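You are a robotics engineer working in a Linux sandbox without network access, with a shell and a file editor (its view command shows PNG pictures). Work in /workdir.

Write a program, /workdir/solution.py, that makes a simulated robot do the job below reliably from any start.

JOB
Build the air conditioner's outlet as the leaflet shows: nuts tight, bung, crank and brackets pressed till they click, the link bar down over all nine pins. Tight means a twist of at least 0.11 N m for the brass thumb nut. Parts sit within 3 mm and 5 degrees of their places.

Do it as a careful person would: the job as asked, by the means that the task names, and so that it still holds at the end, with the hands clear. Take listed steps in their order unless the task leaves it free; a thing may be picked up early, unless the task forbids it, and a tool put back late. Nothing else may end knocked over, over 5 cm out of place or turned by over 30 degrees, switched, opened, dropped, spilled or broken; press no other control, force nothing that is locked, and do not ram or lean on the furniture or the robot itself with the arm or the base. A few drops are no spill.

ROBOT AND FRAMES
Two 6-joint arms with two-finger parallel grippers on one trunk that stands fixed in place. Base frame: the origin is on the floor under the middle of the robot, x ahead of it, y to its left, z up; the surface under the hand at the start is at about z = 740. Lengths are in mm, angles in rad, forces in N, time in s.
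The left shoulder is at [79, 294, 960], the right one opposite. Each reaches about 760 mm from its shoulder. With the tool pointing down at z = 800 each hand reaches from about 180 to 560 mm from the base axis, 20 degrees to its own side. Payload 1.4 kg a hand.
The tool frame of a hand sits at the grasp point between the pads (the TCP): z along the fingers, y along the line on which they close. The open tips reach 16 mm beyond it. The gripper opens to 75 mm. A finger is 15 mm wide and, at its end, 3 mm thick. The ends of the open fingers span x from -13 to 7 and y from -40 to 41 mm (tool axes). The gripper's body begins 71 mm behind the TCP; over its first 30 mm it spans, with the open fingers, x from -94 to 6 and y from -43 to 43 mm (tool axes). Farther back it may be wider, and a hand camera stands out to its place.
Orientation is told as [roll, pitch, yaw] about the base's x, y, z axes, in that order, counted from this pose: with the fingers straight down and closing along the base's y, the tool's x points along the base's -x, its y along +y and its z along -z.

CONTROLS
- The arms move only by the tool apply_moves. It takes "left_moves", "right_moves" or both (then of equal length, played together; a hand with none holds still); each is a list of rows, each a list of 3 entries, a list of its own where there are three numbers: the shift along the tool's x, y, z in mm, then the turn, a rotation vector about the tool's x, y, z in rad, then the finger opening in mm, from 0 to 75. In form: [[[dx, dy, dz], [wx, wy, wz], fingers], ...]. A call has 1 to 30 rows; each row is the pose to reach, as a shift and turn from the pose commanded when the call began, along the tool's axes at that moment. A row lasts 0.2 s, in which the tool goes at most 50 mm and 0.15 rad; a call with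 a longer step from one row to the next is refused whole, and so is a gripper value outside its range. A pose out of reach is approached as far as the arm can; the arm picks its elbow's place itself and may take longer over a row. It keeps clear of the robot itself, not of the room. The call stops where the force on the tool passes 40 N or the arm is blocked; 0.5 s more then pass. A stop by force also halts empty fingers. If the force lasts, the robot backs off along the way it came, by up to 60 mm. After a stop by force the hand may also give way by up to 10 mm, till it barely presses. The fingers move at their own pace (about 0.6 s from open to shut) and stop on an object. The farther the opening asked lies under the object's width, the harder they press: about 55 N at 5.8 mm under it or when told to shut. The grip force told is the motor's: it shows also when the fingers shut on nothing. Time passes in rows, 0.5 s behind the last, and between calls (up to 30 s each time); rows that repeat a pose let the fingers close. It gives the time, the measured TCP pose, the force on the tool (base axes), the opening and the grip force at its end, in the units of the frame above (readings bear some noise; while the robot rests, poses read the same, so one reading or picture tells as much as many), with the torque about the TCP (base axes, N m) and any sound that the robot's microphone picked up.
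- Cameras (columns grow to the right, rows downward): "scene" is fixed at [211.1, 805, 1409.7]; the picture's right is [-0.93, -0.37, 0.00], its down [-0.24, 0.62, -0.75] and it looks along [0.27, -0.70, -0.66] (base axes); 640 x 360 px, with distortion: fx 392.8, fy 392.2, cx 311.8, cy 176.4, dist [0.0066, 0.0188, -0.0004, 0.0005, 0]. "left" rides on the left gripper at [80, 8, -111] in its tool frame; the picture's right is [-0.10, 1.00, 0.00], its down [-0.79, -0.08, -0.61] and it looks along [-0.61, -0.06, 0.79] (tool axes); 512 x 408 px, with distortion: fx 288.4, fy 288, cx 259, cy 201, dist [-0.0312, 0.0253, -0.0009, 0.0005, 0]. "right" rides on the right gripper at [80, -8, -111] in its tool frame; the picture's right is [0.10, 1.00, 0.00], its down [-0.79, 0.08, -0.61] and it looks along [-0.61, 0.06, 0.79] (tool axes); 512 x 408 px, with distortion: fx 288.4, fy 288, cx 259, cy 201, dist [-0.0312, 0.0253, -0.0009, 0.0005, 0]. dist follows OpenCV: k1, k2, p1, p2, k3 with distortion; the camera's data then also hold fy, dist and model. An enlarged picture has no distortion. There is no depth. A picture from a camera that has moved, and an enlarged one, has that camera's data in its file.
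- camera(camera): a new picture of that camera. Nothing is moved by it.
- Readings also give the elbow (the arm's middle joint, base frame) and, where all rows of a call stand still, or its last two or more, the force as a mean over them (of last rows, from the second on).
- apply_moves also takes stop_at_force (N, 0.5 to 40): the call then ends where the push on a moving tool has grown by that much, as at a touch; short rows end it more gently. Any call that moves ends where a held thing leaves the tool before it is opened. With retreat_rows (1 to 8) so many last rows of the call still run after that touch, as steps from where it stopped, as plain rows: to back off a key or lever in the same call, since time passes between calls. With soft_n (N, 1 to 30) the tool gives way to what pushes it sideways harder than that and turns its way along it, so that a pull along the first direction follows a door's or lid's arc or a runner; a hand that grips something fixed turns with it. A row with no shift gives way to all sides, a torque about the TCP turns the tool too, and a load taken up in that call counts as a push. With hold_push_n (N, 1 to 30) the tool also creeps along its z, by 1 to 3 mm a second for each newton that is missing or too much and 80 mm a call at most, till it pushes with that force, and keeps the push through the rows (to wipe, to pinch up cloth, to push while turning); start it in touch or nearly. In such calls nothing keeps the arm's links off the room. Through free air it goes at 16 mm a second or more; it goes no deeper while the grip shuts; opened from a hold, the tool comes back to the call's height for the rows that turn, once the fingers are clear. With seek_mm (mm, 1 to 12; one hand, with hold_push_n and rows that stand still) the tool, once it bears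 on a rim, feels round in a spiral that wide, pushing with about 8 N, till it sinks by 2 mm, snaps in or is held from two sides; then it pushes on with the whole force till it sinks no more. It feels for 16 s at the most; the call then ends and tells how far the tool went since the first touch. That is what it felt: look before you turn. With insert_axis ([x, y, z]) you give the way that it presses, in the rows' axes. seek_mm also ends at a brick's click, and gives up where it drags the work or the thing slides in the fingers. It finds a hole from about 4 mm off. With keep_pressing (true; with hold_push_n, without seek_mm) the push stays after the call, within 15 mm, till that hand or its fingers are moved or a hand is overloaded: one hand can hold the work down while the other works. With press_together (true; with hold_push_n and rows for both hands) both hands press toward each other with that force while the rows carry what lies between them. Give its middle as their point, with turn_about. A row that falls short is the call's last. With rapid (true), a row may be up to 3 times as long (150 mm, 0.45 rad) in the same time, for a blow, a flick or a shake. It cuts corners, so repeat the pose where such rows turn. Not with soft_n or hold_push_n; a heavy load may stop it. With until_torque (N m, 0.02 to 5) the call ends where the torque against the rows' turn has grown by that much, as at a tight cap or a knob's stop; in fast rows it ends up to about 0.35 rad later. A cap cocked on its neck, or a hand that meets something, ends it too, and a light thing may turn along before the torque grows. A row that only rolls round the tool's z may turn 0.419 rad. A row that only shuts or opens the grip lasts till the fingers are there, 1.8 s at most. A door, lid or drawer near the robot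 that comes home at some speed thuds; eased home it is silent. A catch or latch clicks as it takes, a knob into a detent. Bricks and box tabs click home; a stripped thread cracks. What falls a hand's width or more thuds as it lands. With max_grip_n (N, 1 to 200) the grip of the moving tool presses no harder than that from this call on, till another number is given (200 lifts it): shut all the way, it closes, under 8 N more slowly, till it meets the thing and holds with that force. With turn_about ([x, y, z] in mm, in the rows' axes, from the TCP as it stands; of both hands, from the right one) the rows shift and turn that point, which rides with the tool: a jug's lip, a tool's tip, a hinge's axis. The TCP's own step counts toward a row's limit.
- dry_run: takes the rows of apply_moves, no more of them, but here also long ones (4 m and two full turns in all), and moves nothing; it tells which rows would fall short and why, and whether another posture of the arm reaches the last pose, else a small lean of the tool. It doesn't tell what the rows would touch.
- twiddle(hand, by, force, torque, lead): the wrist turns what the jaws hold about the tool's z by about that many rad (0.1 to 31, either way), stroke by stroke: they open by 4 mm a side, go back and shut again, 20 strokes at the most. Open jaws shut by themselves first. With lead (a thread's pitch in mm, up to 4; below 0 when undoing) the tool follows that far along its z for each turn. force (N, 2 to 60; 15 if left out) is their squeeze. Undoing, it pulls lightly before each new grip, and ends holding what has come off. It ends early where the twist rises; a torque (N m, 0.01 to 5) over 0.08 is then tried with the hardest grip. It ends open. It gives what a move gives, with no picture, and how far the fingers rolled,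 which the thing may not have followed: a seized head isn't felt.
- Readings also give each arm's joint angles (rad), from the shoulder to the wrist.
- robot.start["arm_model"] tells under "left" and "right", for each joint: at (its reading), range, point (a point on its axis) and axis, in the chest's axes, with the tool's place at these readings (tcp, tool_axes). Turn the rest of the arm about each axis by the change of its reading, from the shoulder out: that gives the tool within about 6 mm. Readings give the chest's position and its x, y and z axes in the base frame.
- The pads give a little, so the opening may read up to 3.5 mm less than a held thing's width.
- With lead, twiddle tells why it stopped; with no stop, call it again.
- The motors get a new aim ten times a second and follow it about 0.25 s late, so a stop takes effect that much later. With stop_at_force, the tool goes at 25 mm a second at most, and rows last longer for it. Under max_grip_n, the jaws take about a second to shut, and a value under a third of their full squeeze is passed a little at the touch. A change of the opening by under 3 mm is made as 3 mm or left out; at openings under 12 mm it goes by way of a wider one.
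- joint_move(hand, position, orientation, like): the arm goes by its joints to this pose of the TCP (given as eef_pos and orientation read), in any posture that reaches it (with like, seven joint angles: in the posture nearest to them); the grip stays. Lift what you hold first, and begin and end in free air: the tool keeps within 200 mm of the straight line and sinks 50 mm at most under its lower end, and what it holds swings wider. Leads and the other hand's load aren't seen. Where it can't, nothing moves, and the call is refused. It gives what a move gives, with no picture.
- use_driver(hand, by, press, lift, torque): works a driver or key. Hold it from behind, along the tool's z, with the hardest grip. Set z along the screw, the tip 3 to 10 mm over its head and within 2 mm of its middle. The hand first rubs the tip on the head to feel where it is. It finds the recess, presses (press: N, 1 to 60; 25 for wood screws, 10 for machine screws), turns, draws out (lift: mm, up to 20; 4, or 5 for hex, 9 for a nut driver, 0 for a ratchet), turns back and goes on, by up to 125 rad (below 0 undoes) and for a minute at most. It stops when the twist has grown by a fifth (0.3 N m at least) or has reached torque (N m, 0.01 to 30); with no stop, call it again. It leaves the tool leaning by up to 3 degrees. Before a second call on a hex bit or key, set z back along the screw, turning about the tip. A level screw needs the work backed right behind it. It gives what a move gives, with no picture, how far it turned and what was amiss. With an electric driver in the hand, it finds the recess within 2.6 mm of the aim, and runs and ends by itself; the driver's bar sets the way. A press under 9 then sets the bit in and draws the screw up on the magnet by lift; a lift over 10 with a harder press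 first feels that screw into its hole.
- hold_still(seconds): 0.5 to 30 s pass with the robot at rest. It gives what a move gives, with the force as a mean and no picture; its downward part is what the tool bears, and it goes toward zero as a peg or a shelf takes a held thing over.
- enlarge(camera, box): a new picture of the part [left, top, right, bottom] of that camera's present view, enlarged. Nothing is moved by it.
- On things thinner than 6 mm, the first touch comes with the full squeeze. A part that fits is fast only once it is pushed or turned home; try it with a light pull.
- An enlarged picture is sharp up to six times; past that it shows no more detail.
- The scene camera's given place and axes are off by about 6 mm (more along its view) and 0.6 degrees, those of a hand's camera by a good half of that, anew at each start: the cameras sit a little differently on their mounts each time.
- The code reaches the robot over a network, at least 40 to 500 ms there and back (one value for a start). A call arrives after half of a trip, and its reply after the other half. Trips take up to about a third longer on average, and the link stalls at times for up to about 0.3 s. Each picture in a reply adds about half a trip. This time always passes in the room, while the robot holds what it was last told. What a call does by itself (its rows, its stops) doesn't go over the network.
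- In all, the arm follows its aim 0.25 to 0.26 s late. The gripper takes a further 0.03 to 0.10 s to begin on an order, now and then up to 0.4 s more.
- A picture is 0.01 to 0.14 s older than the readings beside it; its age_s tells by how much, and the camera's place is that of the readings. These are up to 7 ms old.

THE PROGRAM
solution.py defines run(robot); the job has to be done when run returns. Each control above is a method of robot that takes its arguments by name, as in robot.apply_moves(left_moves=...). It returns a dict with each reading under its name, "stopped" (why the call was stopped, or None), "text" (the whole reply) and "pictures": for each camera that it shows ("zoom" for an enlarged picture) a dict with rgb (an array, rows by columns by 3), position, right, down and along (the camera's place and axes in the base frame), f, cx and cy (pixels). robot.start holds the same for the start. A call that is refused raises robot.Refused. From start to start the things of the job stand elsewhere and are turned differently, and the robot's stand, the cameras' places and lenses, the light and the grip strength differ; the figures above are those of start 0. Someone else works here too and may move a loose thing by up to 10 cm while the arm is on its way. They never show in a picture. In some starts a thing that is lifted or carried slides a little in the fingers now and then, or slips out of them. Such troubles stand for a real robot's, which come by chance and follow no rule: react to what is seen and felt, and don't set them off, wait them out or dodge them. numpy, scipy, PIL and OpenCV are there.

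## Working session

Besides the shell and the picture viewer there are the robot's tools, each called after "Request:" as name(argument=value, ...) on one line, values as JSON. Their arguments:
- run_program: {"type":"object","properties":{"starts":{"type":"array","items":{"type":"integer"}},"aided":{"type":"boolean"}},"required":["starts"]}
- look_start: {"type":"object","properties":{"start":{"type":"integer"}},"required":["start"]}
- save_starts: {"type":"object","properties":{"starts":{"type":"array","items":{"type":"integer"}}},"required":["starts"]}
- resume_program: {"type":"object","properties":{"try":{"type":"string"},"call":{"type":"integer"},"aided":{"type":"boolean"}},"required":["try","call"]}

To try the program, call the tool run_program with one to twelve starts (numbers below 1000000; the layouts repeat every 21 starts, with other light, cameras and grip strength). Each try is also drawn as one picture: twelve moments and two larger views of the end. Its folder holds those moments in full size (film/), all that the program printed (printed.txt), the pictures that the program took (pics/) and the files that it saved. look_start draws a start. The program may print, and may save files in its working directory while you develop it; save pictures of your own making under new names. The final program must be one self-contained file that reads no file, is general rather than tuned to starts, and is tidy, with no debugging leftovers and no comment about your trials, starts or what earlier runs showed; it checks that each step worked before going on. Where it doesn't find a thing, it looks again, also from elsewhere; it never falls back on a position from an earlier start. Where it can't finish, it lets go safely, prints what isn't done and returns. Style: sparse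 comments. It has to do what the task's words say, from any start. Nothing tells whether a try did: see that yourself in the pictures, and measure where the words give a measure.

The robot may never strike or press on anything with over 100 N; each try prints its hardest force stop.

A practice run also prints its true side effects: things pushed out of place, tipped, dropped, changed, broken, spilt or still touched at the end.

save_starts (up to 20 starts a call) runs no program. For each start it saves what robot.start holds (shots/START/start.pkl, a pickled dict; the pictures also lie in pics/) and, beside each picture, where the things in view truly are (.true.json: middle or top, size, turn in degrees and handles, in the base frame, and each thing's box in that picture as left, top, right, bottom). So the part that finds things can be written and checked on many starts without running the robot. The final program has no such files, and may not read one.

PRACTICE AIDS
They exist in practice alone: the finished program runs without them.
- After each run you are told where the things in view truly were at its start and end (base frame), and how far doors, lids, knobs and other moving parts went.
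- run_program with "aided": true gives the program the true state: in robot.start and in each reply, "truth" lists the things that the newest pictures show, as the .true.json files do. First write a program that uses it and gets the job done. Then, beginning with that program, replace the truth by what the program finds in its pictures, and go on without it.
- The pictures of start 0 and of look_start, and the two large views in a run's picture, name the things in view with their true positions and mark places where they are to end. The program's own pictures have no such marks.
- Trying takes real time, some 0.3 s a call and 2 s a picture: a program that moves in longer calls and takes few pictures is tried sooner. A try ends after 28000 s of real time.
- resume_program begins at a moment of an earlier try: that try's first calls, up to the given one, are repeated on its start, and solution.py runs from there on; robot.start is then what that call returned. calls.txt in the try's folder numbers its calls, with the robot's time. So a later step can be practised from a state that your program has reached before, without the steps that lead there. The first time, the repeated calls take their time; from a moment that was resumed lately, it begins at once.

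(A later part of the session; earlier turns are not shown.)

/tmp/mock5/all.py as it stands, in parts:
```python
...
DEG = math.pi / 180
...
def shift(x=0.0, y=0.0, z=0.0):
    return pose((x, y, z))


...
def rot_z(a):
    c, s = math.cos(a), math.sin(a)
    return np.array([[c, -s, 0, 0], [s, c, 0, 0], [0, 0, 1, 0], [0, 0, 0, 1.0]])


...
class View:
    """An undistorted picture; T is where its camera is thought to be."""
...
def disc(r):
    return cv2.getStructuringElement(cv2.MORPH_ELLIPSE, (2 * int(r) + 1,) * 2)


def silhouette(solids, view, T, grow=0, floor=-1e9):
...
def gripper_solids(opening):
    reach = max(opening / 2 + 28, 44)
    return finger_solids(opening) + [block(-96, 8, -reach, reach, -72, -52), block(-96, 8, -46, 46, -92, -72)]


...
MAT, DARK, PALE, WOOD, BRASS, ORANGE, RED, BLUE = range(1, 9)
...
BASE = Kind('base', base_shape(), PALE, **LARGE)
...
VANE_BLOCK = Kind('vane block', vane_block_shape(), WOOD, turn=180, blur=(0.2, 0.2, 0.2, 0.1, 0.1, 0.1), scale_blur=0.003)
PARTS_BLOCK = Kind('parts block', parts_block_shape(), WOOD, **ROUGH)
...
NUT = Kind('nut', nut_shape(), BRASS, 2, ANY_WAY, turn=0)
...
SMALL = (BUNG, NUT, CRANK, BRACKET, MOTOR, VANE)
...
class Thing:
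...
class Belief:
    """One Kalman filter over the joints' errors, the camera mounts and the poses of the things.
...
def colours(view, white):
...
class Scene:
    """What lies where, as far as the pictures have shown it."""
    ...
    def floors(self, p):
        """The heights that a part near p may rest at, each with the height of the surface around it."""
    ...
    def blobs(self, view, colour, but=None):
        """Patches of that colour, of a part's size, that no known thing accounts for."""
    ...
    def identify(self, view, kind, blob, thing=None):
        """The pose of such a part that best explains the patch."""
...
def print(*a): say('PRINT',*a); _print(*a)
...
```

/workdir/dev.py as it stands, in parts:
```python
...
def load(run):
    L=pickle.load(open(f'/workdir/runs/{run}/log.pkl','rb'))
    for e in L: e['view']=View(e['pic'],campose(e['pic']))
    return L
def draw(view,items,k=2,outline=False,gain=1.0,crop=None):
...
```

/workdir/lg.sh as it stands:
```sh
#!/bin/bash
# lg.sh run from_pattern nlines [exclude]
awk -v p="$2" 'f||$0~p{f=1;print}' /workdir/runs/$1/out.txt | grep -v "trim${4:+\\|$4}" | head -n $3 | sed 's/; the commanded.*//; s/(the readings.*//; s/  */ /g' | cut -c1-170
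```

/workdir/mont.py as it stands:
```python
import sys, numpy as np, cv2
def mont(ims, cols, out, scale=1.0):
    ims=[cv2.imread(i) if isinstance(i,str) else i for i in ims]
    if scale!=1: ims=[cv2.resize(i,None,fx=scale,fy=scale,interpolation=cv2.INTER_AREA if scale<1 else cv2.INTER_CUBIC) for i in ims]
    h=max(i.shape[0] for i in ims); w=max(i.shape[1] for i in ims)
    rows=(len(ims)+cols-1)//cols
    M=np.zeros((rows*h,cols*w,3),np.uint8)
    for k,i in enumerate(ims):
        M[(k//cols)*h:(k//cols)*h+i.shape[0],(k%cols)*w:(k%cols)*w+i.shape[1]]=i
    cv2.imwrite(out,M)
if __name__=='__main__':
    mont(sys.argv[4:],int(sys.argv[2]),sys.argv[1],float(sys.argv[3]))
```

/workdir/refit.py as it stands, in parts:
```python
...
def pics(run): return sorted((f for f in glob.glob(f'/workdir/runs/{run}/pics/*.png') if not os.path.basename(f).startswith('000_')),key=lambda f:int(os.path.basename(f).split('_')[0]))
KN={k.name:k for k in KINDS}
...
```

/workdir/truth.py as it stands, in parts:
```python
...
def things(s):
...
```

```bash
cd /workdir && cat src/see.py
```

```text
# ---------------------------------------------------------------- pictures and edge models

class View:
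    """An undistorted picture; T is where its camera is thought to be."""

    def __init__(self, picture, T):
        img = np.ascontiguousarray(picture['rgb'])
        self.f = vec(picture['f'], picture.get('fy', picture['f']))
        self.c = vec(picture['cx'], picture['cy']) - 0.5
        if picture.get('dist') is not None:
            K = np.array([[self.f[0], 0, self.c[0]], [0, self.f[1], self.c[1]], [0, 0, 1]])
            mx, my = cv2.initUndistortRectifyMap(K, np.array(picture['dist'], float), None, K,
                                                 img.shape[1::-1], cv2.CV_32FC1)
            img = cv2.remap(img, mx, my, cv2.INTER_CUBIC, borderMode=cv2.BORDER_REPLICATE)
        self.raw = img
        self.img = cv2.GaussianBlur(img.astype(np.float32), (0, 0), 0.8)
        self.h, self.w = img.shape[:2]
        self.T = T
        self.blocked = np.zeros((self.h, self.w), bool)
        self.colours = self.load = self._grain = None

    def grain(self):
        """The edges' directions as doubled angles, nearly regardless of their contrast."""
        if self._grain is None:
            gx, gy = (cv2.Sobel(self.img, cv2.CV_32F, *d, scale=1 / 8) for d in ((1, 0), (0, 1)))
            xx, yy, xy = (gx * gx).mean(2), (gy * gy).mean(2), (gx * gy).mean(2)
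            self._grain = np.dstack([xx - yy, 2 * xy]) / (xx + yy + 9)[..., None]
        return self._grain * ~self.blocked[..., None]

    def window(self, middle, half, size):
        """The geometry of a square cut from the picture and scaled to size, and its pixels here."""
        cut, scale = copy.copy(self), size / (2 * half)
        cut.f, cut.c, cut.w, cut.h = self.f * scale, (self.c - middle + half) * scale, size, size
        return cut, np.stack(np.meshgrid(*[np.arange(size)] * 2), -1) / scale + middle - half

    def pixels(self, local):
        return local[..., :2] / np.maximum(local[..., 2:], 1.0) * self.f + self.c

    def project(self, pts):
        return self.pixels(apply(inv(self.T), pts))

    def on_plane(self, uv, z):
        d = (np.asarray(uv, float) - self.c) / self.f
        d = np.concatenate([d, np.ones(d.shape[:-1] + (1,))], -1) @ self.T[:3, :3].T
        return self.T[:3, 3] + d * ((z - self.T[2, 3]) / np.minimum(d[..., 2:], -0.02))

    def free(self, uv, margin=2):
        ok = ((uv > margin) & (uv < vec(self.w, self.h) - 1 - margin)).all(-1)
        i = np.where(ok[..., None], uv + 0.5, 0).astype(int)
        return ok & ~self.blocked[i[..., 1], i[..., 0]]


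def sample(img, uv):
    uv = uv.astype(np.float32)
    return cv2.remap(img, uv[..., 0], uv[..., 1], cv2.INTER_LINEAR, borderMode=cv2.BORDER_REPLICATE)


def circle(r, n=24, at=(0, 0)):
    a = np.arange(n) * 2 * math.pi / n
    return np.stack([np.cos(a), np.sin(a)], 1) * r + at


def oblong(x0, x1, y0, y1, r=0.0):
    if r == 0:
        return np.array([[x1, y1], [x0, y1], [x0, y0], [x1, y0]], float)
    mids = [(x1 - r, y1 - r), (x0 + r, y1 - r), (x0 + r, y0 + r), (x1 - r, y0 + r)]
    a = np.arange(5) * math.pi / 8
    return np.concatenate([np.stack([np.cos(a + k * math.pi / 2), np.sin(a + k * math.pi / 2)], 1) * r + m
                           for k, m in enumerate(mids)])


def level(outline, z):
    return np.column_stack([outline, np.full(len(outline), float(z))])


def slab(outline, z0, z1):
    return [level(outline, z0), level(outline, z1)]


def block(x0, x1, y0, y1, z0, z1, r=0.0):
    return slab(oblong(x0, x1, y0, y1, r), z0, z1)


def turned(profile, at=(0, 0), n=24):
    return [level(circle(r, n, at), z) for r, z in profile]


def rod(r, z0, z1, at=(0, 0)):
    return turned([(r, z0), (r, z1)], at)


def moved(T, rings):
    return [apply(T, r) for r in rings]


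class Shape:
    """Convex solids, each a stack of rings, and the rims of holes in them."""

    def __init__(self, solids, holes=(), step=2.0):
        self.solids = solids
        self.hulls = []
        edges = []
        for rings in solids:
            rings = np.array(rings)
            nxt = np.roll(rings, -1, 1)
            side = np.cross(nxt[1:] - rings[:-1], rings[1:] - nxt[:-1])
            side /= np.linalg.norm(side, axis=2, keepdims=True) + 1e-12
            top = unit(np.cross(rings[-1], nxt[-1]).sum(0))
            foot = -unit(np.cross(rings[0], nxt[0]).sum(0))
            n = rings.shape[1]
            faces = np.concatenate([np.tile(foot, (1, n, 1)), side, np.tile(top, (1, n, 1))])
            normals = np.vstack([side.reshape(-1, 3), top, foot])
            self.hulls.append((normals, (rings.reshape(-1, 3) @ normals.T).max(0)))
            for a, b, n1, n2 in ((rings, nxt, faces[:-1], faces[1:]),
                                 (rings[:-1], rings[1:], side, np.roll(side, 1, 1))):
                e = np.concatenate([a, b, n1, n2], 2).reshape(-1, 12)
                edges.append(np.column_stack([e, np.zeros(len(e))]))
        for rim in holes:
            nxt = np.roll(rim, -1, 0)
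            n = np.tile(unit(np.cross(rim, nxt).sum(0)), (len(rim), 1))
            edges.append(np.column_stack([rim, nxt, n, n, np.ones(len(rim))]))
        self.edges = E = np.vstack(edges)
        length = np.linalg.norm(E[:, 3:6] - E[:, :3], axis=1)
        count = np.where(length > 0.15, np.ceil(length / step), 0).astype(int)
        self.of = k = np.repeat(np.arange(len(E)), count)
        self.at = (np.arange(len(k)) - np.repeat(np.cumsum(count) - count, count) + 0.5) / count[k]
        self.tangent = (E[k, 3:6] - E[k, :3]) / length[k, None]
        self.points = E[k, :3] + self.at[:, None] * (E[k, 3:6] - E[k, :3])
        self.length = length[k] / count[k]
        self.n1, self.n2, self.rim = E[k, 6:9], E[k, 9:12], E[k, 12] > 0
        self.crease = (self.n1 * self.n2).sum(1) < 0.85
        self.corners = np.vstack([np.vstack(r) for r in solids])
        flush = np.zeros(len(k), bool)
        for a, b in ((self.n1, self.n2), (self.n2, self.n1)):
            beyond = self.points + 0.3 * (b - a * (a * b).sum(1, keepdims=True))
            flush |= self.crease & self.holds(beyond - 0.07 * a) & ~self.holds(beyond + 0.07 * a)
        self.keep(~flush)

    def holds(self, pts):
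        return np.any([(pts @ normals.T < offsets).all(1) for normals, offsets in self.hulls], 0)

    def keep(self, which):
        for name in ('of', 'at', 'tangent', 'points', 'length', 'n1', 'n2', 'rim', 'crease'):
            setattr(self, name, getattr(self, name)[which])

    def hides(self, pts, eye, skin=0.12):
        hidden = np.zeros(len(pts), bool)
        for normals, offsets in self.hulls:
            a = pts @ normals.T - offsets + skin
            b = eye @ normals.T - offsets + skin
            t = a / np.where(np.abs(a - b) < 1e-9, 1e-9, a - b)
            enter = np.where(a > 0, np.where(b > 0, 2, t), 0).max(1)
            leave = np.where((b > 0) & (a <= 0), t, 1).min(1)
            hidden |= enter < leave
        return hidden

    def seen(self, eye, outline=False):
        """The edge points that show from eye."""
        ray = eye - self.points
        f1, f2 = (self.n1 * ray).sum(1) > 0, (self.n2 * ray).sum(1) > 0
        k = np.flatnonzero((f1 != f2) | (f1 & (self.rim | (self.crease & (not outline)))))
        out = (self.n1[k] + self.n2[k]) * 0.15
        return k[~self.hides(self.points[k] + out, eye)], f1 != f2


def disc(r):
    return cv2.getStructuringElement(cv2.MORPH_ELLIPSE, (2 * int(r) + 1,) * 2)


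def silhouette(solids, view, T, grow=0, floor=-1e9):
    m = np.zeros((view.h, view.w), np.uint8)
    C = inv(view.T)
    for rings in solids:
        local = apply(C, np.maximum(apply(T, np.vstack(rings)), (-1e9, -1e9, floor)))
        if local[:, 2].min() > 10:
            uv = np.clip(view.pixels(local), -8000, 8000)
            cv2.fillConvexPoly(m, cv2.convexHull(np.round(uv * 16).astype(np.int32)), 1, shift=4)
    return (cv2.dilate(m, disc(grow)) if grow else m) > 0


def edge_points(shape, view, T, outline=False, screens=()):
    """Visible edge points with their pixels and outward normals in the picture."""
    C = inv(view.T) @ T
    eye = inv(C)[:3, 3]
    k, contour = shape.seen(eye, outline)
    P = apply(C, shape.points[k])
    uv = view.pixels(P)
    keep = view.free(uv) & (P[:, 2] > 30)
    for other, To in screens:
        if keep.any():
            keep[keep] = ~other.hides(apply(inv(To) @ T, shape.points[k[keep]]),
                                      apply(inv(To), view.T[:3, 3]), -0.6)
    k, P, uv = k[keep], P[keep], uv[keep]
    t = view.pixels(P + 0.1 * shape.tangent[k] @ C[:3, :3].T) - uv
    size = np.linalg.norm(t, axis=1) + 1e-9
    n = np.stack([t[:, 1], -t[:, 0]], 1) / size[:, None]
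    out = np.where(shape.rim[k, None], np.cross(shape.tangent[k], shape.n1[k]), shape.n1[k] + shape.n2[k])
    n *= np.where(((view.pixels(P + 0.1 * out @ C[:3, :3].T) - uv) * n).sum(1) < 0, -1, 1)[:, None]
    return k, uv, n, size * 10 * shape.length[k], contour[k]


def edge_search(img, uv, n, reach, sign):
    """Offset along n to the likeliest edge, and its strength; sign > 0 asks for darker inside."""
    s = np.arange(-math.ceil(reach) - 2, math.ceil(reach) + 3.0)
    t = np.stack([-n[:, 1], n[:, 0]], 1)
    line = uv[:, None] + s[None, :, None] * n[:, None]
    prof = sum(sample(img, line + d * t[:, None]) for d in (-1.2, 0, 1.2)).reshape(len(uv), len(s), -1) / 3
    g = (prof[:, 2:] - prof[:, :-2]) / 2
    mag = np.sqrt((g * g).mean(2))
    mag = np.where(g.sum(2) * sign[:, None] < 0, 0, mag)
    mid = mag[:, 1:-1]
    peak = (mid >= mag[:, :-2]) & (mid > mag[:, 2:])
    worth = peak * mid / (mid + 6.0) * np.exp(-0.5 * (s[2:-2] / (0.7 * reach)) ** 2)
    j = worth.argmax(1)
    i = np.arange(len(uv))
    a, b, c = mag[i, j], mag[i, j + 1], mag[i, j + 2]
    return s[j + 2] + np.clip(0.5 * (a - c) / np.minimum(a - 2 * b + c, -1e-6), -0.5, 0.5), b * (worth[i, j] > 0)


class Fit:
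    """A pose with its covariance (in the pivot's axes) and the share of edges that agree."""

    def __init__(self, T, cov, score, amount):
        self.T, self.cov, self.score, self.amount = T, cov, score, amount


def fit(shape, views, T0, sigma, pivot=None, reaches=(12, 8, 5, 3, 2), outline=False, dark=0,
        screens=(), start=None):
    """Refines T0 on the pictures' edges; sigma is how far it may be off, in the pivot's axes."""
    P = np.eye(4) if pivot is None else pivot
    sigma = np.asarray(sigma, float)
    prior = np.diag(1 / (sigma * vec(1, 1, 1, DEG, DEG, DEG)) ** 2) if sigma.ndim == 1 else np.linalg.inv(sigma)
    T, H, score, amount = (T0 if start is None else start), prior, 0.0, 0.0
    pts = apply(inv(P), shape.points)
    for reach in reaches:
        found = []
        for view in views:
            k, uv, n, length, contour = edge_points(shape, view, T, outline, screens)
            if len(k):
                sign = np.where(shape.rim[k], 1 if dark <= 0 else -1, dark * contour)
                d, g = edge_search(view.img, uv, n, reach, sign)
                found.append((view, k, uv + d[:, None] * n, n, np.minimum(length / 6, 1), g, contour | shape.rim[k]))
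        if not found:
            return Fit(T, np.linalg.inv(prior), 0.0, 0.0)
        for spread in (0.6 * reach, 0.4 * reach, 0.25 * reach):
            H, b = prior.copy(), -prior @ log(inv(T0 @ P) @ T @ P)
            agree = amount = 0.0
            for view, k, target, n, share, g, sure in found:
                C = inv(view.T) @ T @ P
                X = apply(C, pts[k])
                r = ((target - view.pixels(X)) * n).sum(1)
                a = n * view.f / X[:, 2:]
                a = np.column_stack([a, -(a * X[:, :2]).sum(1) / X[:, 2]]) @ C[:3, :3]
                J = np.column_stack([a, np.cross(pts[k], a)])
                w = share * g * g / (g * g + 9) / (1 + (r / spread) ** 2) ** 2 / max(spread, 0.7) ** 2
                H += J.T @ (J * w[:, None])
                b += J.T @ (w * r)
                agree += (share * sure * (np.abs(r) < 1.5) * (g > 1.5)).sum()
                amount += (share * sure).sum()
            T = T @ P @ exp(np.linalg.solve(H, b)) @ inv(P)
            score = agree / max(amount, 1e-6)
    return Fit(T, np.linalg.inv(H), score, amount)


def slides(view, uv, n, weight, spread, blur):
    """The shifts in the picture at which these edges find most of their like."""
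    far = int(min(3.5 * math.sqrt(np.linalg.eigvalsh(spread)[1]), 200))
    grain = np.pad(cv2.GaussianBlur(view.grain(), (0, 0), blur), ((far, far), (far, far), (0, 0)))
    corner = np.round(uv).astype(int)
    angle = np.column_stack([n[:, 0] ** 2 - n[:, 1] ** 2, 2 * n[:, 0] * n[:, 1]])
    lo = corner.min(0)
    stencil = np.zeros(tuple(np.ptp(corner, axis=0)[::-1] + 1) + (2,), np.float32)
    np.add.at(stencil, tuple((corner - lo).T[::-1]), angle * (weight / weight.sum())[:, None])
    window = grain[lo[1]:lo[1] + len(stencil) + 2 * far, lo[0]:lo[0] + stencil.shape[1] + 2 * far]
    worth = cv2.matchTemplate(np.ascontiguousarray(window, np.float32), stencil, cv2.TM_CCORR)
    d = np.stack(np.meshgrid(*[np.arange(-far, far + 1.0)] * 2), -1)
    worth *= np.exp(-np.einsum('abi,ij,abj->ab', d, np.linalg.inv(spread), d) / 40).astype(np.float32)
    peaks = np.argwhere((worth == cv2.dilate(worth, disc(4))) & (worth >= 0.6 * worth.max()))
    return [d[p] for p in sorted(map(tuple, peaks), key=lambda p: -worth[p])[:4]]


def locate(shape, view, T, cov, pivot, tint=None, **how):
    """Like fit, but searches as far as cov allows; tint marks the pixels of the shape's colour."""
    def edges(T):
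        return edge_points(shape, view, T, how.get('outline', False), how.get('screens', ()))

    def worth(found):
        share = 1.0
        if tint is not None:
            k, uv, n, length, contour = edges(found.T)
            if contour.any():
                inner = (uv - 2.5 * n)[None, contour]
                share = 0.5 + 0.5 * np.average(sample(tint.astype(np.float32), inner)[0], weights=length[contour] + 1e-6)
        return found.score * found.amount ** 0.3 * share

    best, most = Fit(T, cov, 0.0, 0.0), 0.0
    draws = np.random.default_rng(0).standard_normal((4, 6)) @ np.linalg.cholesky(cov).T
    for draw in [np.zeros(6)] + [s * d for d in draws for s in (1, -1)]:
        guess = T @ pivot @ exp(draw) @ inv(pivot)
        k, uv, n, length, contour = edges(guess)
        if len(k) < 8:
            break
        C = inv(view.T) @ guess @ pivot
        pts = apply(inv(pivot), shape.points[k])
        A = np.stack([(view.pixels(apply(C @ exp(d), pts)) - uv) / d.sum() for d in np.diag(0.01 * MM_DEG)], 2)
        mean = A.mean(0)
        spread = mean @ cov @ mean.T + np.eye(2)
        rest = math.sqrt(np.einsum('pik,kl,pil->p', A - mean, cov, A - mean).mean())
        reach = min(max(2.0 * rest + 2.5, 4.0), 22.0)
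        reaches = [reach] + [r for r in (15, 10, 7, 4.5) if r < 0.8 * reach] + [3, 2]
        shifts = []
        if spread.trace() > 4:
            shifts = slides(view, uv, n, length * np.where(contour | shape.rim[k], 1, 0.4), spread, min(1 + 0.6 * rest, 6))
        for d in shifts + [np.zeros(2)] * all(np.hypot(*d) > 3 for d in shifts):
            start = guess @ pivot @ exp(cov @ mean.T @ np.linalg.solve(spread, d)) @ inv(pivot)
            found = fit(shape, [view], T, cov, pivot, reaches, start=start, **how)
            found.worth = worth(found)
            if found.worth > most:
                best, most = found, found.worth
        if best.score > 0.88 or rest < 3:
            break
    return best
```

```bash
cd /workdir && ./lg.sh 024_start33 'FIT nut .184' 22 'misfit' ; echo; ./lg.sh 024_start27 'c74[0-9] .*examine' 24 'misfit'; cd runs; python ../mont.py ../v/a.jpg 3 1 $(grep -B4 -m1 'did not close' 024_start33/out.txt | grep -o 'v[0-9]* see nut' | cut -d' ' -f1 | tail -2| sed 's/v\([0-9][0-9]\)$/v0\1/; s#^#024_start33/#; s/$/.jpg/') $(grep -A4 -m1 'did not close' 024_start33/out.txt | grep -o 'v[0-9]* see' | cut -d' ' -f1 | head -1| sed 's/v\([0-9][0-9]\)$/v0\1/; s#^#024_start33/#; s/$/.jpg/') $(grep -B4 -m1 'did not close' 024_start27/out.txt | grep -o 'v[0-9]* see vane' | cut -d' ' -f1 | tail -2| sed 's#^#024_start27/#; s/$/.jpg/') $(grep -A4 -m1 'did not close' 024_start27/out.txt | grep -o 'v[0-9]* see' | cut -d' ' -f1 | head -1| sed 's#^#024_start27/#; s/$/.jpg/')
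```

```text
 695 c354 FIT nut [184. 13. 23.3] cpu57
 700 c357 v117 see base 0.98/163 s2 [-1.2 0.7 -0.7 0. 0. 0.2] 
 700 c358 v118 see nut 0.65/53 s0 [ 0.3 0. -0.2 0.2 0.6 0.2] 
 700 c358 examine nut True [ 547.5 -147. 749.9] y-17 t90 w1.09
 700 c358 carry nut right w19.8 cost15.5 from [ 555. -144.5 764. ] y-161 t20 to [ 450.8 -306.6 763.6] y65 t25 table
 705 c360 v119 see nut 0.58/46 s8 [ 0.6 -1.8 0.3 -0.1 0.2 -0.4] 
 708 c362 v120 see nut 0.46/48 s4 [ 0.8 -0. 0.8 -0.3 -0.3 -0.2] 
 711 c364 v121 see nut 0.40/62 s20 [ 0.6 -1.7 2. -0. -0.4 -0.1] BAD
 716 c367 PRINT again: the fingers did not close on the nut
 718 c370 v122 see base 0.96/164 s2 [-1.1 0.1 -0.4 0.1 0.1 0. ] 
 718 c371 v123 see nut 0.73/32 s1 [-0.1 0.5 -0.7 -0.3 0.4 -2.8] 
 718 c371 examine nut True [ 533.7 -152.6 749.8] y36 t90 w1.13
 718 c371 PRINT again: no grip reaches the nut and its place
 722 c373 v124 see base 0.97/148 s1 [ 0.7 -0.2 0.3 0. -0.1 -0.1] 
 722 c374 v125 see nut 0.80/40 s1 [-1.6 -0.5 -0.2 -5.2 6.2 1.2] 
 722 c374 examine nut True [ 548.4 -142. 749.7] y40 t83 w1.10
 722 c374 PRINT again: no grip reaches the nut and its place
 726 c376 v126 see base 0.98/160 s1 [-0.2 -0.3 -0.5 0. -0. -0. ] 
 726 c377 v127 see nut 0.81/64 s6 [-5.9 -3.7 8.8 1.6 -3.4 -0.1] 
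 726 c377 examine nut True [ 536.9 -149. 746.9] y-0 t4 w1.11
 726 c377 PRINT again: no grip reaches the nut and its place
 730 c379 v128 see base 0.97/149 s1 [ 0. 0.2 0.4 0.1 -0.1 0. ] 
```

View /workdir/v/a.jpg

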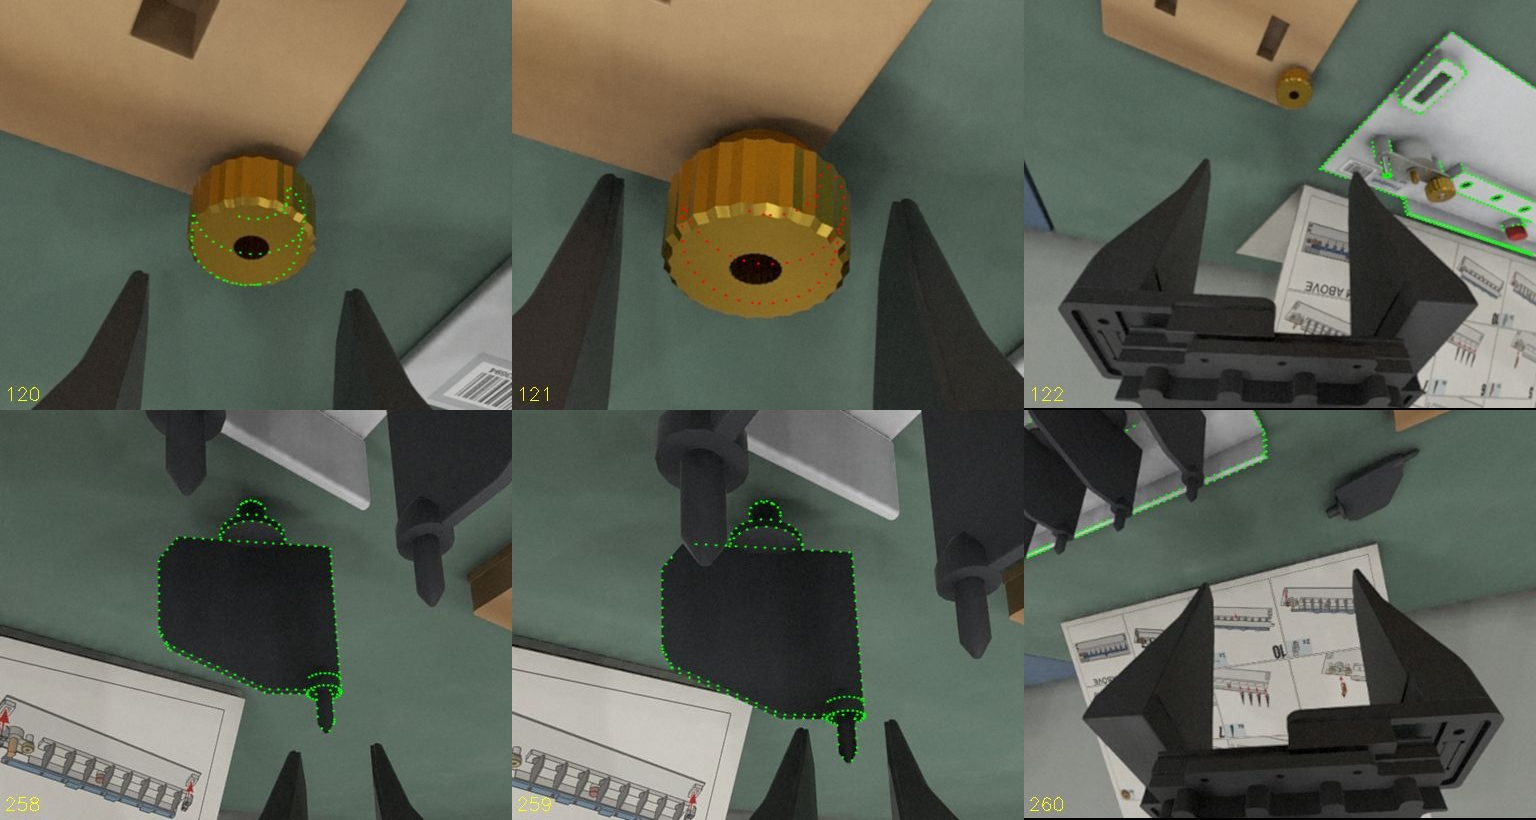

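```bash
cd /workdir && grep 'thing' runs/024_start33/out.txt | grep -v 'vane \[' | head -14; cat t_plan.py; cat dev.py | head -30; cat t_scene.py; cat truth.py
```

```text
  88 c51   thing base [540.6 118.4 739.8] y-89 t0 w0.94
  88 c51   thing louvre [399.3  98.1 760.6] y86 t1 w0.93
  88 c51   thing link bar [326.1 103.1 759.1] y-94 t1 w0.90
  88 c51   thing vane block [402.6 396.5 740.1] y0 t0 w0.84
  88 c51   thing parts block [ 400.4 -196.7  740. ] y-0 t0 w0.87
  88 c51   thing rack [364.  100.2 740. ] y86 t0 w0.93
  88 c51   thing leaflet [632.5 118.9 745.8] y-92 t1 w0.92
  88 c51   thing bracket [ 265.4 -283.1  746.1] y121 t90 w1.39
  88 c51   thing bracket [ 242.3 -122.8  745.3] y93 t90 w1.35
  88 c51   thing motor [ 687.3 -255.1  739.5] y107 t0 w1.28
  88 c51   thing nut [ 551.2 -147.4  739.9] y0 t0 w1.44
  88 c51   thing nut [ 350.1 -306.8  739.8] y-0 t0 w1.39
  88 c51   thing crank [ 485.9 -252.8  746.5] y133 t90 w1.34
  88 c51   thing bung [ 592.9 -279.4  739.9] y-0 t0 w1.60
from off import *
def scene(s):
    B=Belief(startof(runof(s))); S=Scene(B); K={k.name:k for k in KINDS}
    for n,T in pickle.load(open(f'v/scene{s}.pkl','rb')):
        if n in K: t=Thing(K[n],T); S.things.append(t); B.put(t,T,(1,)*6)
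        else: setattr(S,n,T)
    for t in S.things:
        if t.kind in SMALL and abs(t.T[2,2])>.98: t.T=shift(*t.T[:3,3])@rot_z(heading(t.T))@(np.eye(4) if t.T[2,2]>0 else rot_x(math.pi))
        if t.kind in SMALL:
            r=min(t.kind.rests,key=lambda r:np.linalg.norm(r[2,:3]-upright(t.kind,t.T)[2,:3])); t.T=upright(t.kind,t.T); d=t.T@inv(r); t.T=pose(d[:3,3])@rot_z(heading(d))@r
            low=apply(t.T,t.kind.shape.corners)[:,2].min(); fl=min((f for f,_ in S.floors(t.middle())),key=lambda f:abs(f-low)); t.T=raised(t.T,fl-low)
        if t.kind in(BAR,LOUVRE): t.T=shift(*t.T[:2,3],758)@rot_z(heading(t.T))
    S.base=S.all(BASE)[0]; return S
def tilt(T): return math.acos(min(1,-T[2,2]))/DEG
def one(s):
    S=scene(s); P=Planner(S); P.grips=GR; out=[]; t0=time.time()
    for kind,seats,entry in STEPS:
        for i,seat in enumerate(seats):
            goal=Site(seat,S.base,entry,0); L=S.loose(kind)
            if not L: out.append(kind.name+' NONE'); continue
            c=[P.leg(t,goal,detours=False) for t in L] if len(L)>1 else [None]
            t=min(zip(L,c),key=lambda tc:(tc[1].cost if tc[1] else 99+gap(tc[0].T,P.world(goal))[0]))[0]; txt=kind.name[:3]+':'
            for n in range(5):
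                leg=P.leg(t,goal,seats[i+1:])
                if leg is None:
                    rel=P.relief(t); txt+='FAIL(%s%s@%s)'%('pick'*int(P.prices(rel,kind,upright(kind,t.T))[0].min()==np.inf),'place'*int(P.prices(rel,kind,P.world(goal))[0].min()==np.inf),t.T[:3,3].round()); break
                A=t.T@leg.G; t.T=P.world(leg.site)@leg.onto; txt+='%s%.0f/%.0f%s '%(leg.hand[0],tilt(A),tilt(t.T@leg.G),'p' if kind is VANE and leg.width>4 or kind is BAR and leg.width>20 else '')
                if leg.site is goal: break
            t.seat=seat; out.append(txt.strip().replace(' ',','))
    return f'{s} {time.time()-t0:.0f}s '+' '.join(out)
t0=time.time(); GR={k:Grips(k) for k in HOLDS}
if __name__=='__main__':
    print(time.time()-t0,len(CLOUD),{k.name:len(g.G) for k,g in GR.items()})
    from multiprocessing import Pool
    cv2.setNumThreads(1)
    for r in Pool(2).imap(one,[int(a) for a in sys.argv[1:]] or range(20)): print(r,flush=True)
import pickle,sys,glob,json,os
from mont import mont
for _f in ['kin','see']+[m for m in ['parts','belief','scene','plan'] if os.path.exists(f'/workdir/src/{m}.py')]: exec(open(f'/workdir/src/{_f}.py').read())
np.set_printoptions(precision=2,suppress=True,linewidth=170)
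def campose(P): return pose(P['position'], Rotation.from_matrix(np.array([P['right'],P['down'],P['along']]).T).as_matrix())
def load(run):
    L=pickle.load(open(f'/workdir/runs/{run}/log.pkl','rb'))
    for e in L: e['view']=View(e['pic'],campose(e['pic']))
    return L
def draw(view,items,k=2,outline=False,gain=1.0,crop=None):
    im=view.raw[:,:,::-1]
    if gain!=1: im=(255*(im/255.)**(1/gain)).astype(np.uint8)
    im=cv2.resize(im,None,fx=k,fy=k,interpolation=cv2.INTER_CUBIC)
    for i,(s,T) in enumerate(items):
        _,uv,n,_,c=edge_points(s,view,T,outline)
        for p in uv: cv2.circle(im,tuple(np.round(((p+.5)*k-.5)*8).astype(int)),6,[(0,0,255),(0,255,0),(255,0,255),(0,255,255)][i%4],-1,cv2.LINE_AA,3)
    if crop is not None: im=im[int(crop[1]*k):int(crop[3]*k),int(crop[0]*k):int(crop[2]*k)]
    return im
def grid(view,box=None,k=3,step=10,gain=1.0):
    if box is None: box=(0,0,view.w,view.h)
    im=view.raw[box[1]:box[3],box[0]:box[2],::-1]
    if gain!=1: im=(255*(im/255.)**(1/gain)).astype(np.uint8)
    im=cv2.resize(im,None,fx=k,fy=k,interpolation=cv2.INTER_CUBIC)
    for x in range(-(-box[0]//step)*step,box[2],step):
        for y in range(-(-box[1]//step)*step,box[3],step):
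            p=(int((x-box[0]+.5)*k),int((y-box[1]+.5)*k)); big=x%(5*step)==0 and y%(5*step)==0
            cv2.circle(im,p,2 if big else 1,(0,0,255),-1)
            if big: cv2.putText(im,f'{x},{y}',(p[0]+3,p[1]-3),0,0.4,(0,255,255),1)
    return im
def ortho(view,T,x0,x1,y0,y1,k=4,step=10,gain=1.0):
from off import *
NAME={'air outlet base':BASE,'vane':VANE,'swing motor':MOTOR,'link bar':BAR,'louvre':LOUVRE,'drain bung':BUNG,'brass thumb nut':NUT,'louvre bracket':BRACKET,'crank':CRANK}
def survey(s):
    run=runof(s); L=prep(run); B=Belief(startof(run))
    for h in SIDE: B.match_fingers(h,[e['view'] for e in L if e['hand']==h and e['name'] in('g75','gz75')])
    V=[e['view'] for e in L if e['name'] in('base','survey')]
    for v in V: block_view(B,v); v.T=B.camera(v)
    S=Scene(B); S.study(V); return S,V
def overlay(S,V):
    im=mosaic(V)
    for t in S.things:
        for r in t.kind.shape.solids:
            p=apply(t.T,np.vstack(r)); cv2.polylines(im,[cv2.convexHull(np.int32(np.column_stack([640-p[:,1],850-p[:,0]])))],True,(0,0,255),1)
    cv2.polylines(im,[np.int32(np.column_stack([640-S.outline[:,1],850-S.outline[:,0]]))],True,(0,255,255),1)
    return im
def one(s):
    t0=time.time(); S,V=survey(s); out=[]
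    if S.base is None: return f'{s} no base'
    th=things(s); tb=[t for t in th if t['name']=='air outlet base'][0]; off=np.array(tb['centre'])-S.base.middle(); off[2]=0
    for k in KINDS:
        if len(S.all(k))<k.count: out.append(f'MISSING {k.name} {k.count-len(S.all(k))}')
    for t in th:
        k=NAME.get(t['name'])
        if k and S.all(k):
            m=min(S.all(k),key=lambda x:np.linalg.norm(x.middle()+off-t['centre'])); e=m.middle()+off-t['centre']; tilt=math.acos(min(1,m.T[2,2]))/DEG
            dy=wrap(heading(m.T)/DEG-t['yaw'],k.turn) if k.turn and t['tilt']<10 else 0
            if np.linalg.norm(e)>7 or abs(tilt-t['tilt'])>15 or abs(dy)>12: out.append(f"{k.name}@{t['centre']} e{e.round()} tilt {tilt:.0f} dy {dy:.0f} w{m.worth:.2f}")
    pickle.dump([(t.kind.name,t.T) for t in S.things]+[('bare',S.bare),('outline',S.outline),('strange',S.strange)],open(f'v/scene{s}.pkl','wb')); cv2.imwrite(f'v/scene{s}.jpg',overlay(S,V))
    return f'{s} {time.time()-t0:.0f}s off {off[:2].round()} '+' '.join('%s%.2f'%(k.name[0]+k.name[-1],min(t.worth for t in S.all(k))) for k in KINDS if S.all(k))+' | '+'; '.join(out)
if __name__=='__main__':
    from multiprocessing import Pool
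    cv2.setNumThreads(1)
    for r in Pool(2).imap(one,[int(a) for a in sys.argv[1:]] or range(20)): print(r,flush=True)
import json,glob,pickle,os
def things(s):
    d={}
    for f in sorted(glob.glob(f'/workdir/shots/{s}/pics/*.true.json')):
        for t in json.load(open(f))['things']: d[(t['name'],tuple(t['centre']))]=t
    for p in glob.glob(f'/workdir/runs/*_start{s}/log.pkl'):
        if '/008_' in p or '/016_' in p:
            for e in pickle.load(open(p,'rb')):
                for t in e.get('truth') or []: d[(t['name'],tuple(t['centre']))]=t
    return list(d.values())
if __name__=='__main__':
    for s in range(20):
        print(s,'; '.join(f"{t['name'].split()[-1]} {t['centre'][0]:.0f},{t['centre'][1]:.0f},{t['centre'][2]:.0f} y{t['yaw']:.0f} t{t['tilt']}" for t in sorted(things(s),key=lambda t:t['name']) if t['name'].split()[-1] in('base','bracket','bung','nut','motor','crank')))
```

```bash
cd /workdir && cat refit.py; ls runs/024_start33/pics | sed -n '233,238p'; cat runs/024_start33/pics/$(ls runs/024_start33/pics | grep json | sed -n 118p); head -c 600 runs/024_start33/calls.txt; cat mk.sh build.sh
```

```text
from dev import *
import re
def pics(run): return sorted((f for f in glob.glob(f'/workdir/runs/{run}/pics/*.png') if not os.path.basename(f).startswith('000_')),key=lambda f:int(os.path.basename(f).split('_')[0]))
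KN={k.name:k for k in KINDS}
def views(kind,runs,least=.6,most=60,held=None,zoom=500,per=3):
    out=[]
    for run in runs:
        F=[f for f in pickle.load(open(f'/workdir/runs/{run}/fits.pkl','rb')) if f['kind']==kind and f['score']>least and f['amount']>25 and held in(None,f['held'])]
        P=pics(run); seen=[]
        for f in F:
            ray=unit(inv(f['C'])[:3,3])
            if any(ray@r>.985 and h==f['held'] for r,h in seen): continue
            p=json.load(open(P[f['n']-1][:-3]+'json'))
            if p['f']<zoom: continue
            seen.append((ray,f['held'])); p['rgb']=cv2.imread(P[f['n']-1])[:,:,::-1]; v=View(p,f['mount'])
            v.blocked=silhouette(gripper_solids(f['opening']),v,np.eye(4),2+p['f']/288); v.T=np.eye(4)
            for n,T in f['screens']:
                if n in KN and apply(T,KN[n].middle)[2]<apply(f['C'],KN[kind].middle)[2] and KN[n] in SMALL: v.blocked|=silhouette(KN[n].shape.solids,v,T,2)
            v.name=run[4:]+' %d'%f['n']; out.append([[v],f['C']])
    return out[:most]
def crops(G,shape,r,n=8,size=300,cols=4,mid=None,plain=False,f='v/a.jpg'):
    ims=[]
    for (v,),T in G[:n]:
        m=apply(T,shape.corners.mean(0) if mid is None else mid); uv=v.project(m); h=r*v.f[0]/m[2]; k=size/(2*h)
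        M=np.array([[k,0,size/2-k*uv[0]],[0,k,size/2-k*uv[1]]]); im=cv2.warpAffine(v.raw[:,:,::-1],M,(size,size),flags=cv2.INTER_CUBIC); im=(255*(im/255.)**.75).astype(np.uint8)
        if not plain:
            for p in edge_points(shape,v,T)[1]: cv2.circle(im,tuple(np.round((p*k+M[:,2])*8).astype(int)),5,(0,0,255),-1,cv2.LINE_AA,3)
        cv2.putText(im,v.name,(2,12),0,.4,(0,255,255),1); ims.append(im)
    ims+=[ims[0]*0]*(-len(ims)%cols); cv2.imwrite(f,np.vstack([np.hstack(ims[i:i+cols]) for i in range(0,len(ims),cols)]),[cv2.IMWRITE_JPEG_QUALITY,88])
R22=[os.path.basename(r) for r in sorted(glob.glob('/workdir/runs/022_*'))]
387_right.json
387_right.png
388_zoom.json
388_zoom.png
398_right.json
398_right.png
{"position": [583.3, -152.3, 806.8], "right": [-0.9723, -0.1991, -0.1229], "down": [-0.1486, 0.1199, 0.9816], "along": [-0.1807, 0.9727, -0.1462], "f": 948.4, "cx": 216.0, "cy": 336.6, "age_s": 0.085}1 4.2 s apply_moves
2 7.4 s apply_moves
3 12.0 s apply_moves
4 12.1 s camera
5 12.3 s enlarge
6 12.6 s enlarge
7 14.9 s apply_moves
8 15.1 s camera
9 18.0 s apply_moves
10 18.1 s camera
11 21.0 s apply_moves
12 21.2 s camera
13 23.6 s apply_moves
14 23.8 s camera
15 26.6 s apply_moves
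16 26.8 s camera
17 29.9 s apply_moves
18 30.0 s camera
19 33.7 s apply_moves
20 33.8 s camera
21 40.7 s apply_moves
22 40.8 s camera
23 43.1 s apply_moves
24 43.2 s camera
25 45.9 s apply_moves
26 46.0 s camera
27 49.3 s apply_moves
28 53.9 s apply_moves
29 54.0 s camera
30 54.3 s enlarge
31 54.5 s enlarge
32 56#!/bin/bash
# ./mk.sh "{start:[steps]}"  -> debug build
python - "$1" <<'P'
import pickle,sys
only=eval(sys.argv[1] or '{}')
tab=[(pickle.load(open(f'/workdir/shots/{s%21}/start.pkl','rb')),v) for s,v in only.items()]
tab=[(st['left_eef_pos']+st['right_eef_pos'],v) for st,v in tab]
src=''.join(open(f'/workdir/src/{f}.py').read() for f in ('kin see parts belief arm scene plan job dbg '+__import__('os').environ.get('X','')).split())
if tab: src+=f"\ndef ONLY(st):\n    d,v=min(((np.abs(np.array(p)-(list(st['left_eef_pos'])+list(st['right_eef_pos']))).max(),v) for p,v in {tab}),key=lambda x:x[0])\n    return v if d<12 else None\n"
open('/workdir/solution.py','w').write(src)
P
python -m pyflakes solution.py 2>/dev/null; python -c "import ast;ast.parse(open('/workdir/solution.py').read())"
#!/bin/bash
cd /workdir/src; cat $(for f in "$@"; do echo $f.py; done) > ../solution.py
```

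```bash
cd /workdir && cat > /tmp/t1.py <<'E'
import sys; sys.path.insert(0,'/workdir')
from refit import *
run='024_start33'; F=pickle.load(open(f'runs/{run}/fits.pkl','rb')); P=pics(run)
st=pickle.load(open('shots/12/start.pkl','rb'))
ims=[]
for n in (118,123,125,127):
    f=[f for f in F if f['n']==n][0]
    p=json.load(open(P[n-1][:-3]+'json')); p['rgb']=cv2.imread(P[n-1])[:,:,::-1]; v=View(p,f['mount']); v.blocked=silhouette(gripper_solids(f['opening']),v,np.eye(4),2+p['f']/288); v.T=f['cam']; v.hand=f['hand']
    S=Scene(Belief(st)); S.things=[Thing(PARTS_BLOCK,shift(400.4,-196.7,740)),Thing(BASE,shift(540.6,118.4,740)@rot_z(-89*DEG))]; S.base=S.things[1]
    pw=json.load(open(P[116][:-3]+'json')); S.white[v.hand]=np.percentile(cv2.imread(P[116])[:,:,::-1].reshape(-1,3),93,axis=0)
    for b in S.blobs(v,BRASS):
        r=S.identify(v,NUT,b); print(n,b.p,b.mm,S.floors(b.p),r.T[:3,3],r.rest[2,2],r.worth,r.score)
        im=draw(v,[(NUT.shape,r.T)],1); ims+=[im,np.dstack([b.patch*255,(v.colours==BRASS)*128,(v.colours==ORANGE)*255]).astype(np.uint8)]
cv2.imwrite('v/a.jpg',cv2.resize(np.vstack([np.hstack(ims[i:i+4]) for i in range(0,8,4)]),None,fx=.7,fy=.7))
E
python /tmp/t1.py
```

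```text
118 [ 555.89 -143.26  750.  ] 0.16636079278016774 [(755.0, 755.0), (740.0, 740.0)] [ 555.02 -144.51  742.  ] 1.0 1.0893926014909463 0.5375266206412515
123 [ 540.08 -146.72  750.  ] 0.15296671917497326 [(755.0, 755.0), (740.0, 740.0)] [ 533.77 -152.07  749.34] 2.220446049250313e-16 1.1871560378177988 0.7415691749097107
125 [ 543.01 -146.2   750.  ] 0.16747261792127055 [(755.0, 755.0), (740.0, 740.0)] [ 534.76 -150.91  749.82] 2.220446049250313e-16 1.1878230089634987 0.7812362281311551
127 [ 541.98 -146.39  750.  ] 0.16233019095407936 [(755.0, 755.0), (740.0, 740.0)] [ 541.36 -145.89  739.99] 1.0 1.1185690269754685 0.6360928929520285
```

View /workdir/v/a.jpg

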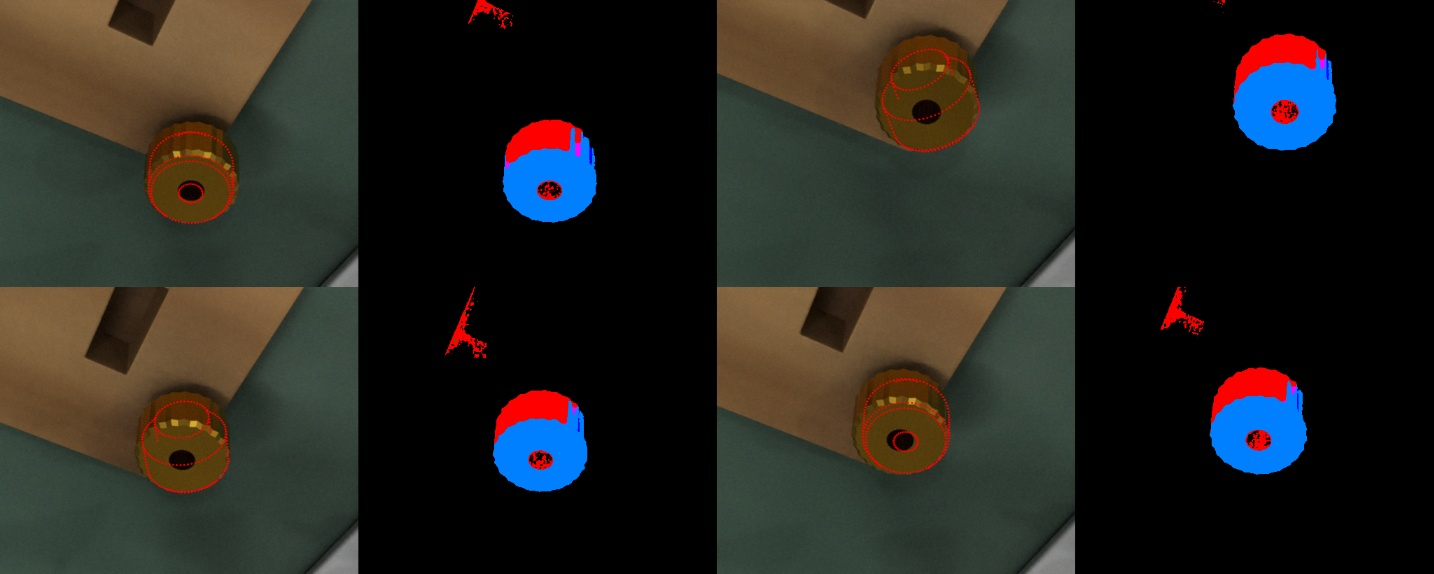

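```bash
cd /workdir && cat > t_col2.py <<'E'
from refit import *
runs=[os.path.basename(r) for r in sorted(glob.glob('runs/02[34]_*'))]
def view(P,f):
    p=json.load(open(P[f['n']-1][:-3]+'json')); p['rgb']=cv2.imread(P[f['n']-1])[:,:,::-1]; v=View(p,f['mount'])
    v.blocked=silhouette(gripper_solids(f['opening']),v,np.eye(4),2+p['f']/288); v.T=np.eye(4); v.hand=f['hand']; return v
def whites(P,F):
    w={}
    for f in F:
        if f['kind']=='base' and f['score']>.85 and f['hand'] not in w:
            v=view(P,f); m=silhouette(BASE.shape.solids[:1],v,f['C'])&~v.blocked
            if m.sum()>2500: w[f['hand']]=np.percentile(v.img[m],70,axis=0)
    return w
if __name__=='__main__':
  out={}
  for run in runs:
    F=pickle.load(open(f'runs/{run}/fits.pkl','rb')); P=pics(run); W=whites(P,F); cnt={}
    for f in F:
        k=KN[f['kind']]
        if k in SMALL+(PARTS_BLOCK,VANE_BLOCK) and f['score']>.7 and f['hand'] in W and f['amount']>40 and cnt.get((k,f['held']),0)<6:
            cnt[k,f['held']]=cnt.get((k,f['held']),0)+1
            v=view(P,f); m=silhouette(k.shape.solids,v,f['C'])&~v.blocked
            for n,T in f['screens']:
                if n in KN and KN[n] in SMALL: m&=~silhouette(KN[n].shape.solids,v,T,4)
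            m=cv2.erode(m.astype(np.uint8),disc(4))>0
            if m.sum()<200: continue
            hsv=cv2.cvtColor((v.img/W[f['hand']]).astype(np.float32),cv2.COLOR_RGB2HSV); c=colours(v,W[f['hand']])
            out.setdefault(k.name,[]).append((run,f['n'],hsv[m][::max(m.sum()//400,1)],(c[m]==k.colour).mean()))
  pickle.dump(out,open('v/col.pkl','wb'))
  for k,L in out.items():
    a=np.vstack([l[2] for l in L]); a[:,0]=(a[:,0]+30)%360-30
    print(k,len(L),'share',np.percentile([l[3] for l in L],[2,10,30,50]),'H',np.percentile(a[:,0],[1,5,25,50,75,95,99]).round(),'S',np.percentile(a[:,1],[1,5,50,95,99]),'V',np.percentile(a[:,2],[1,5,50,95,99]))
E
time python t_col2.py
```

```text
parts block 73 share [0.92 0.95 0.98 0.98] H [28. 29. 30. 31. 32. 34. 36.] S [0.43 0.46 0.51 0.57 0.66] V [0.19 0.35 0.75 0.94 1.02]
bung 135 share [0.88 0.96 0.99 1.  ] H [0. 2. 3. 4. 4. 6. 8.] S [0.58 0.73 0.8  0.88 0.91] V [0.09 0.13 0.4  0.78 0.91]
motor 174 share [0.15 0.33 0.57 0.7 ] H [ 33.  40.  57.  71.  91. 138. 171.] S [0.02 0.03 0.08 0.52 0.88] V [0.11 0.17 0.43 0.82 1.15]
nut 181 share [0.55 0.7  0.83 0.9 ] H [21. 30. 38. 40. 41. 53. 59.] S [0.41 0.66 0.86 0.96 0.98] V [0.04 0.09 0.36 0.77 1.43]
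crank 130 share [0.29 0.77 0.85 0.96] H [17. 21. 22. 23. 24. 26. 27.] S [0.39 0.61 0.82 0.9  0.93] V [0.07 0.17 0.63 1.04 1.14]
vane 106 share [0.83 0.9  0.97 1.  ] H [-13.  15.  70. 182. 214. 257. 309.] S [0.01 0.01 0.05 0.17 0.29] V [0.04 0.09 0.16 0.28 0.33]
vane block 48 share [0.92 0.95 0.98 0.99] H [28. 29. 30. 31. 32. 33. 37.] S [0.45 0.47 0.52 0.58 0.68] V [0.18 0.35 0.74 0.92 1.  ]
bracket 72 share [0.12 0.69 0.9  0.94] H [-20.   8.  37. 124. 199. 257. 317.] S [0.   0.   0.02 0.17 0.34] V [0.16 0.22 0.61 1.03 1.13]
real	0m20.316s
user	0m18.329s
sys	0m1.776s
```

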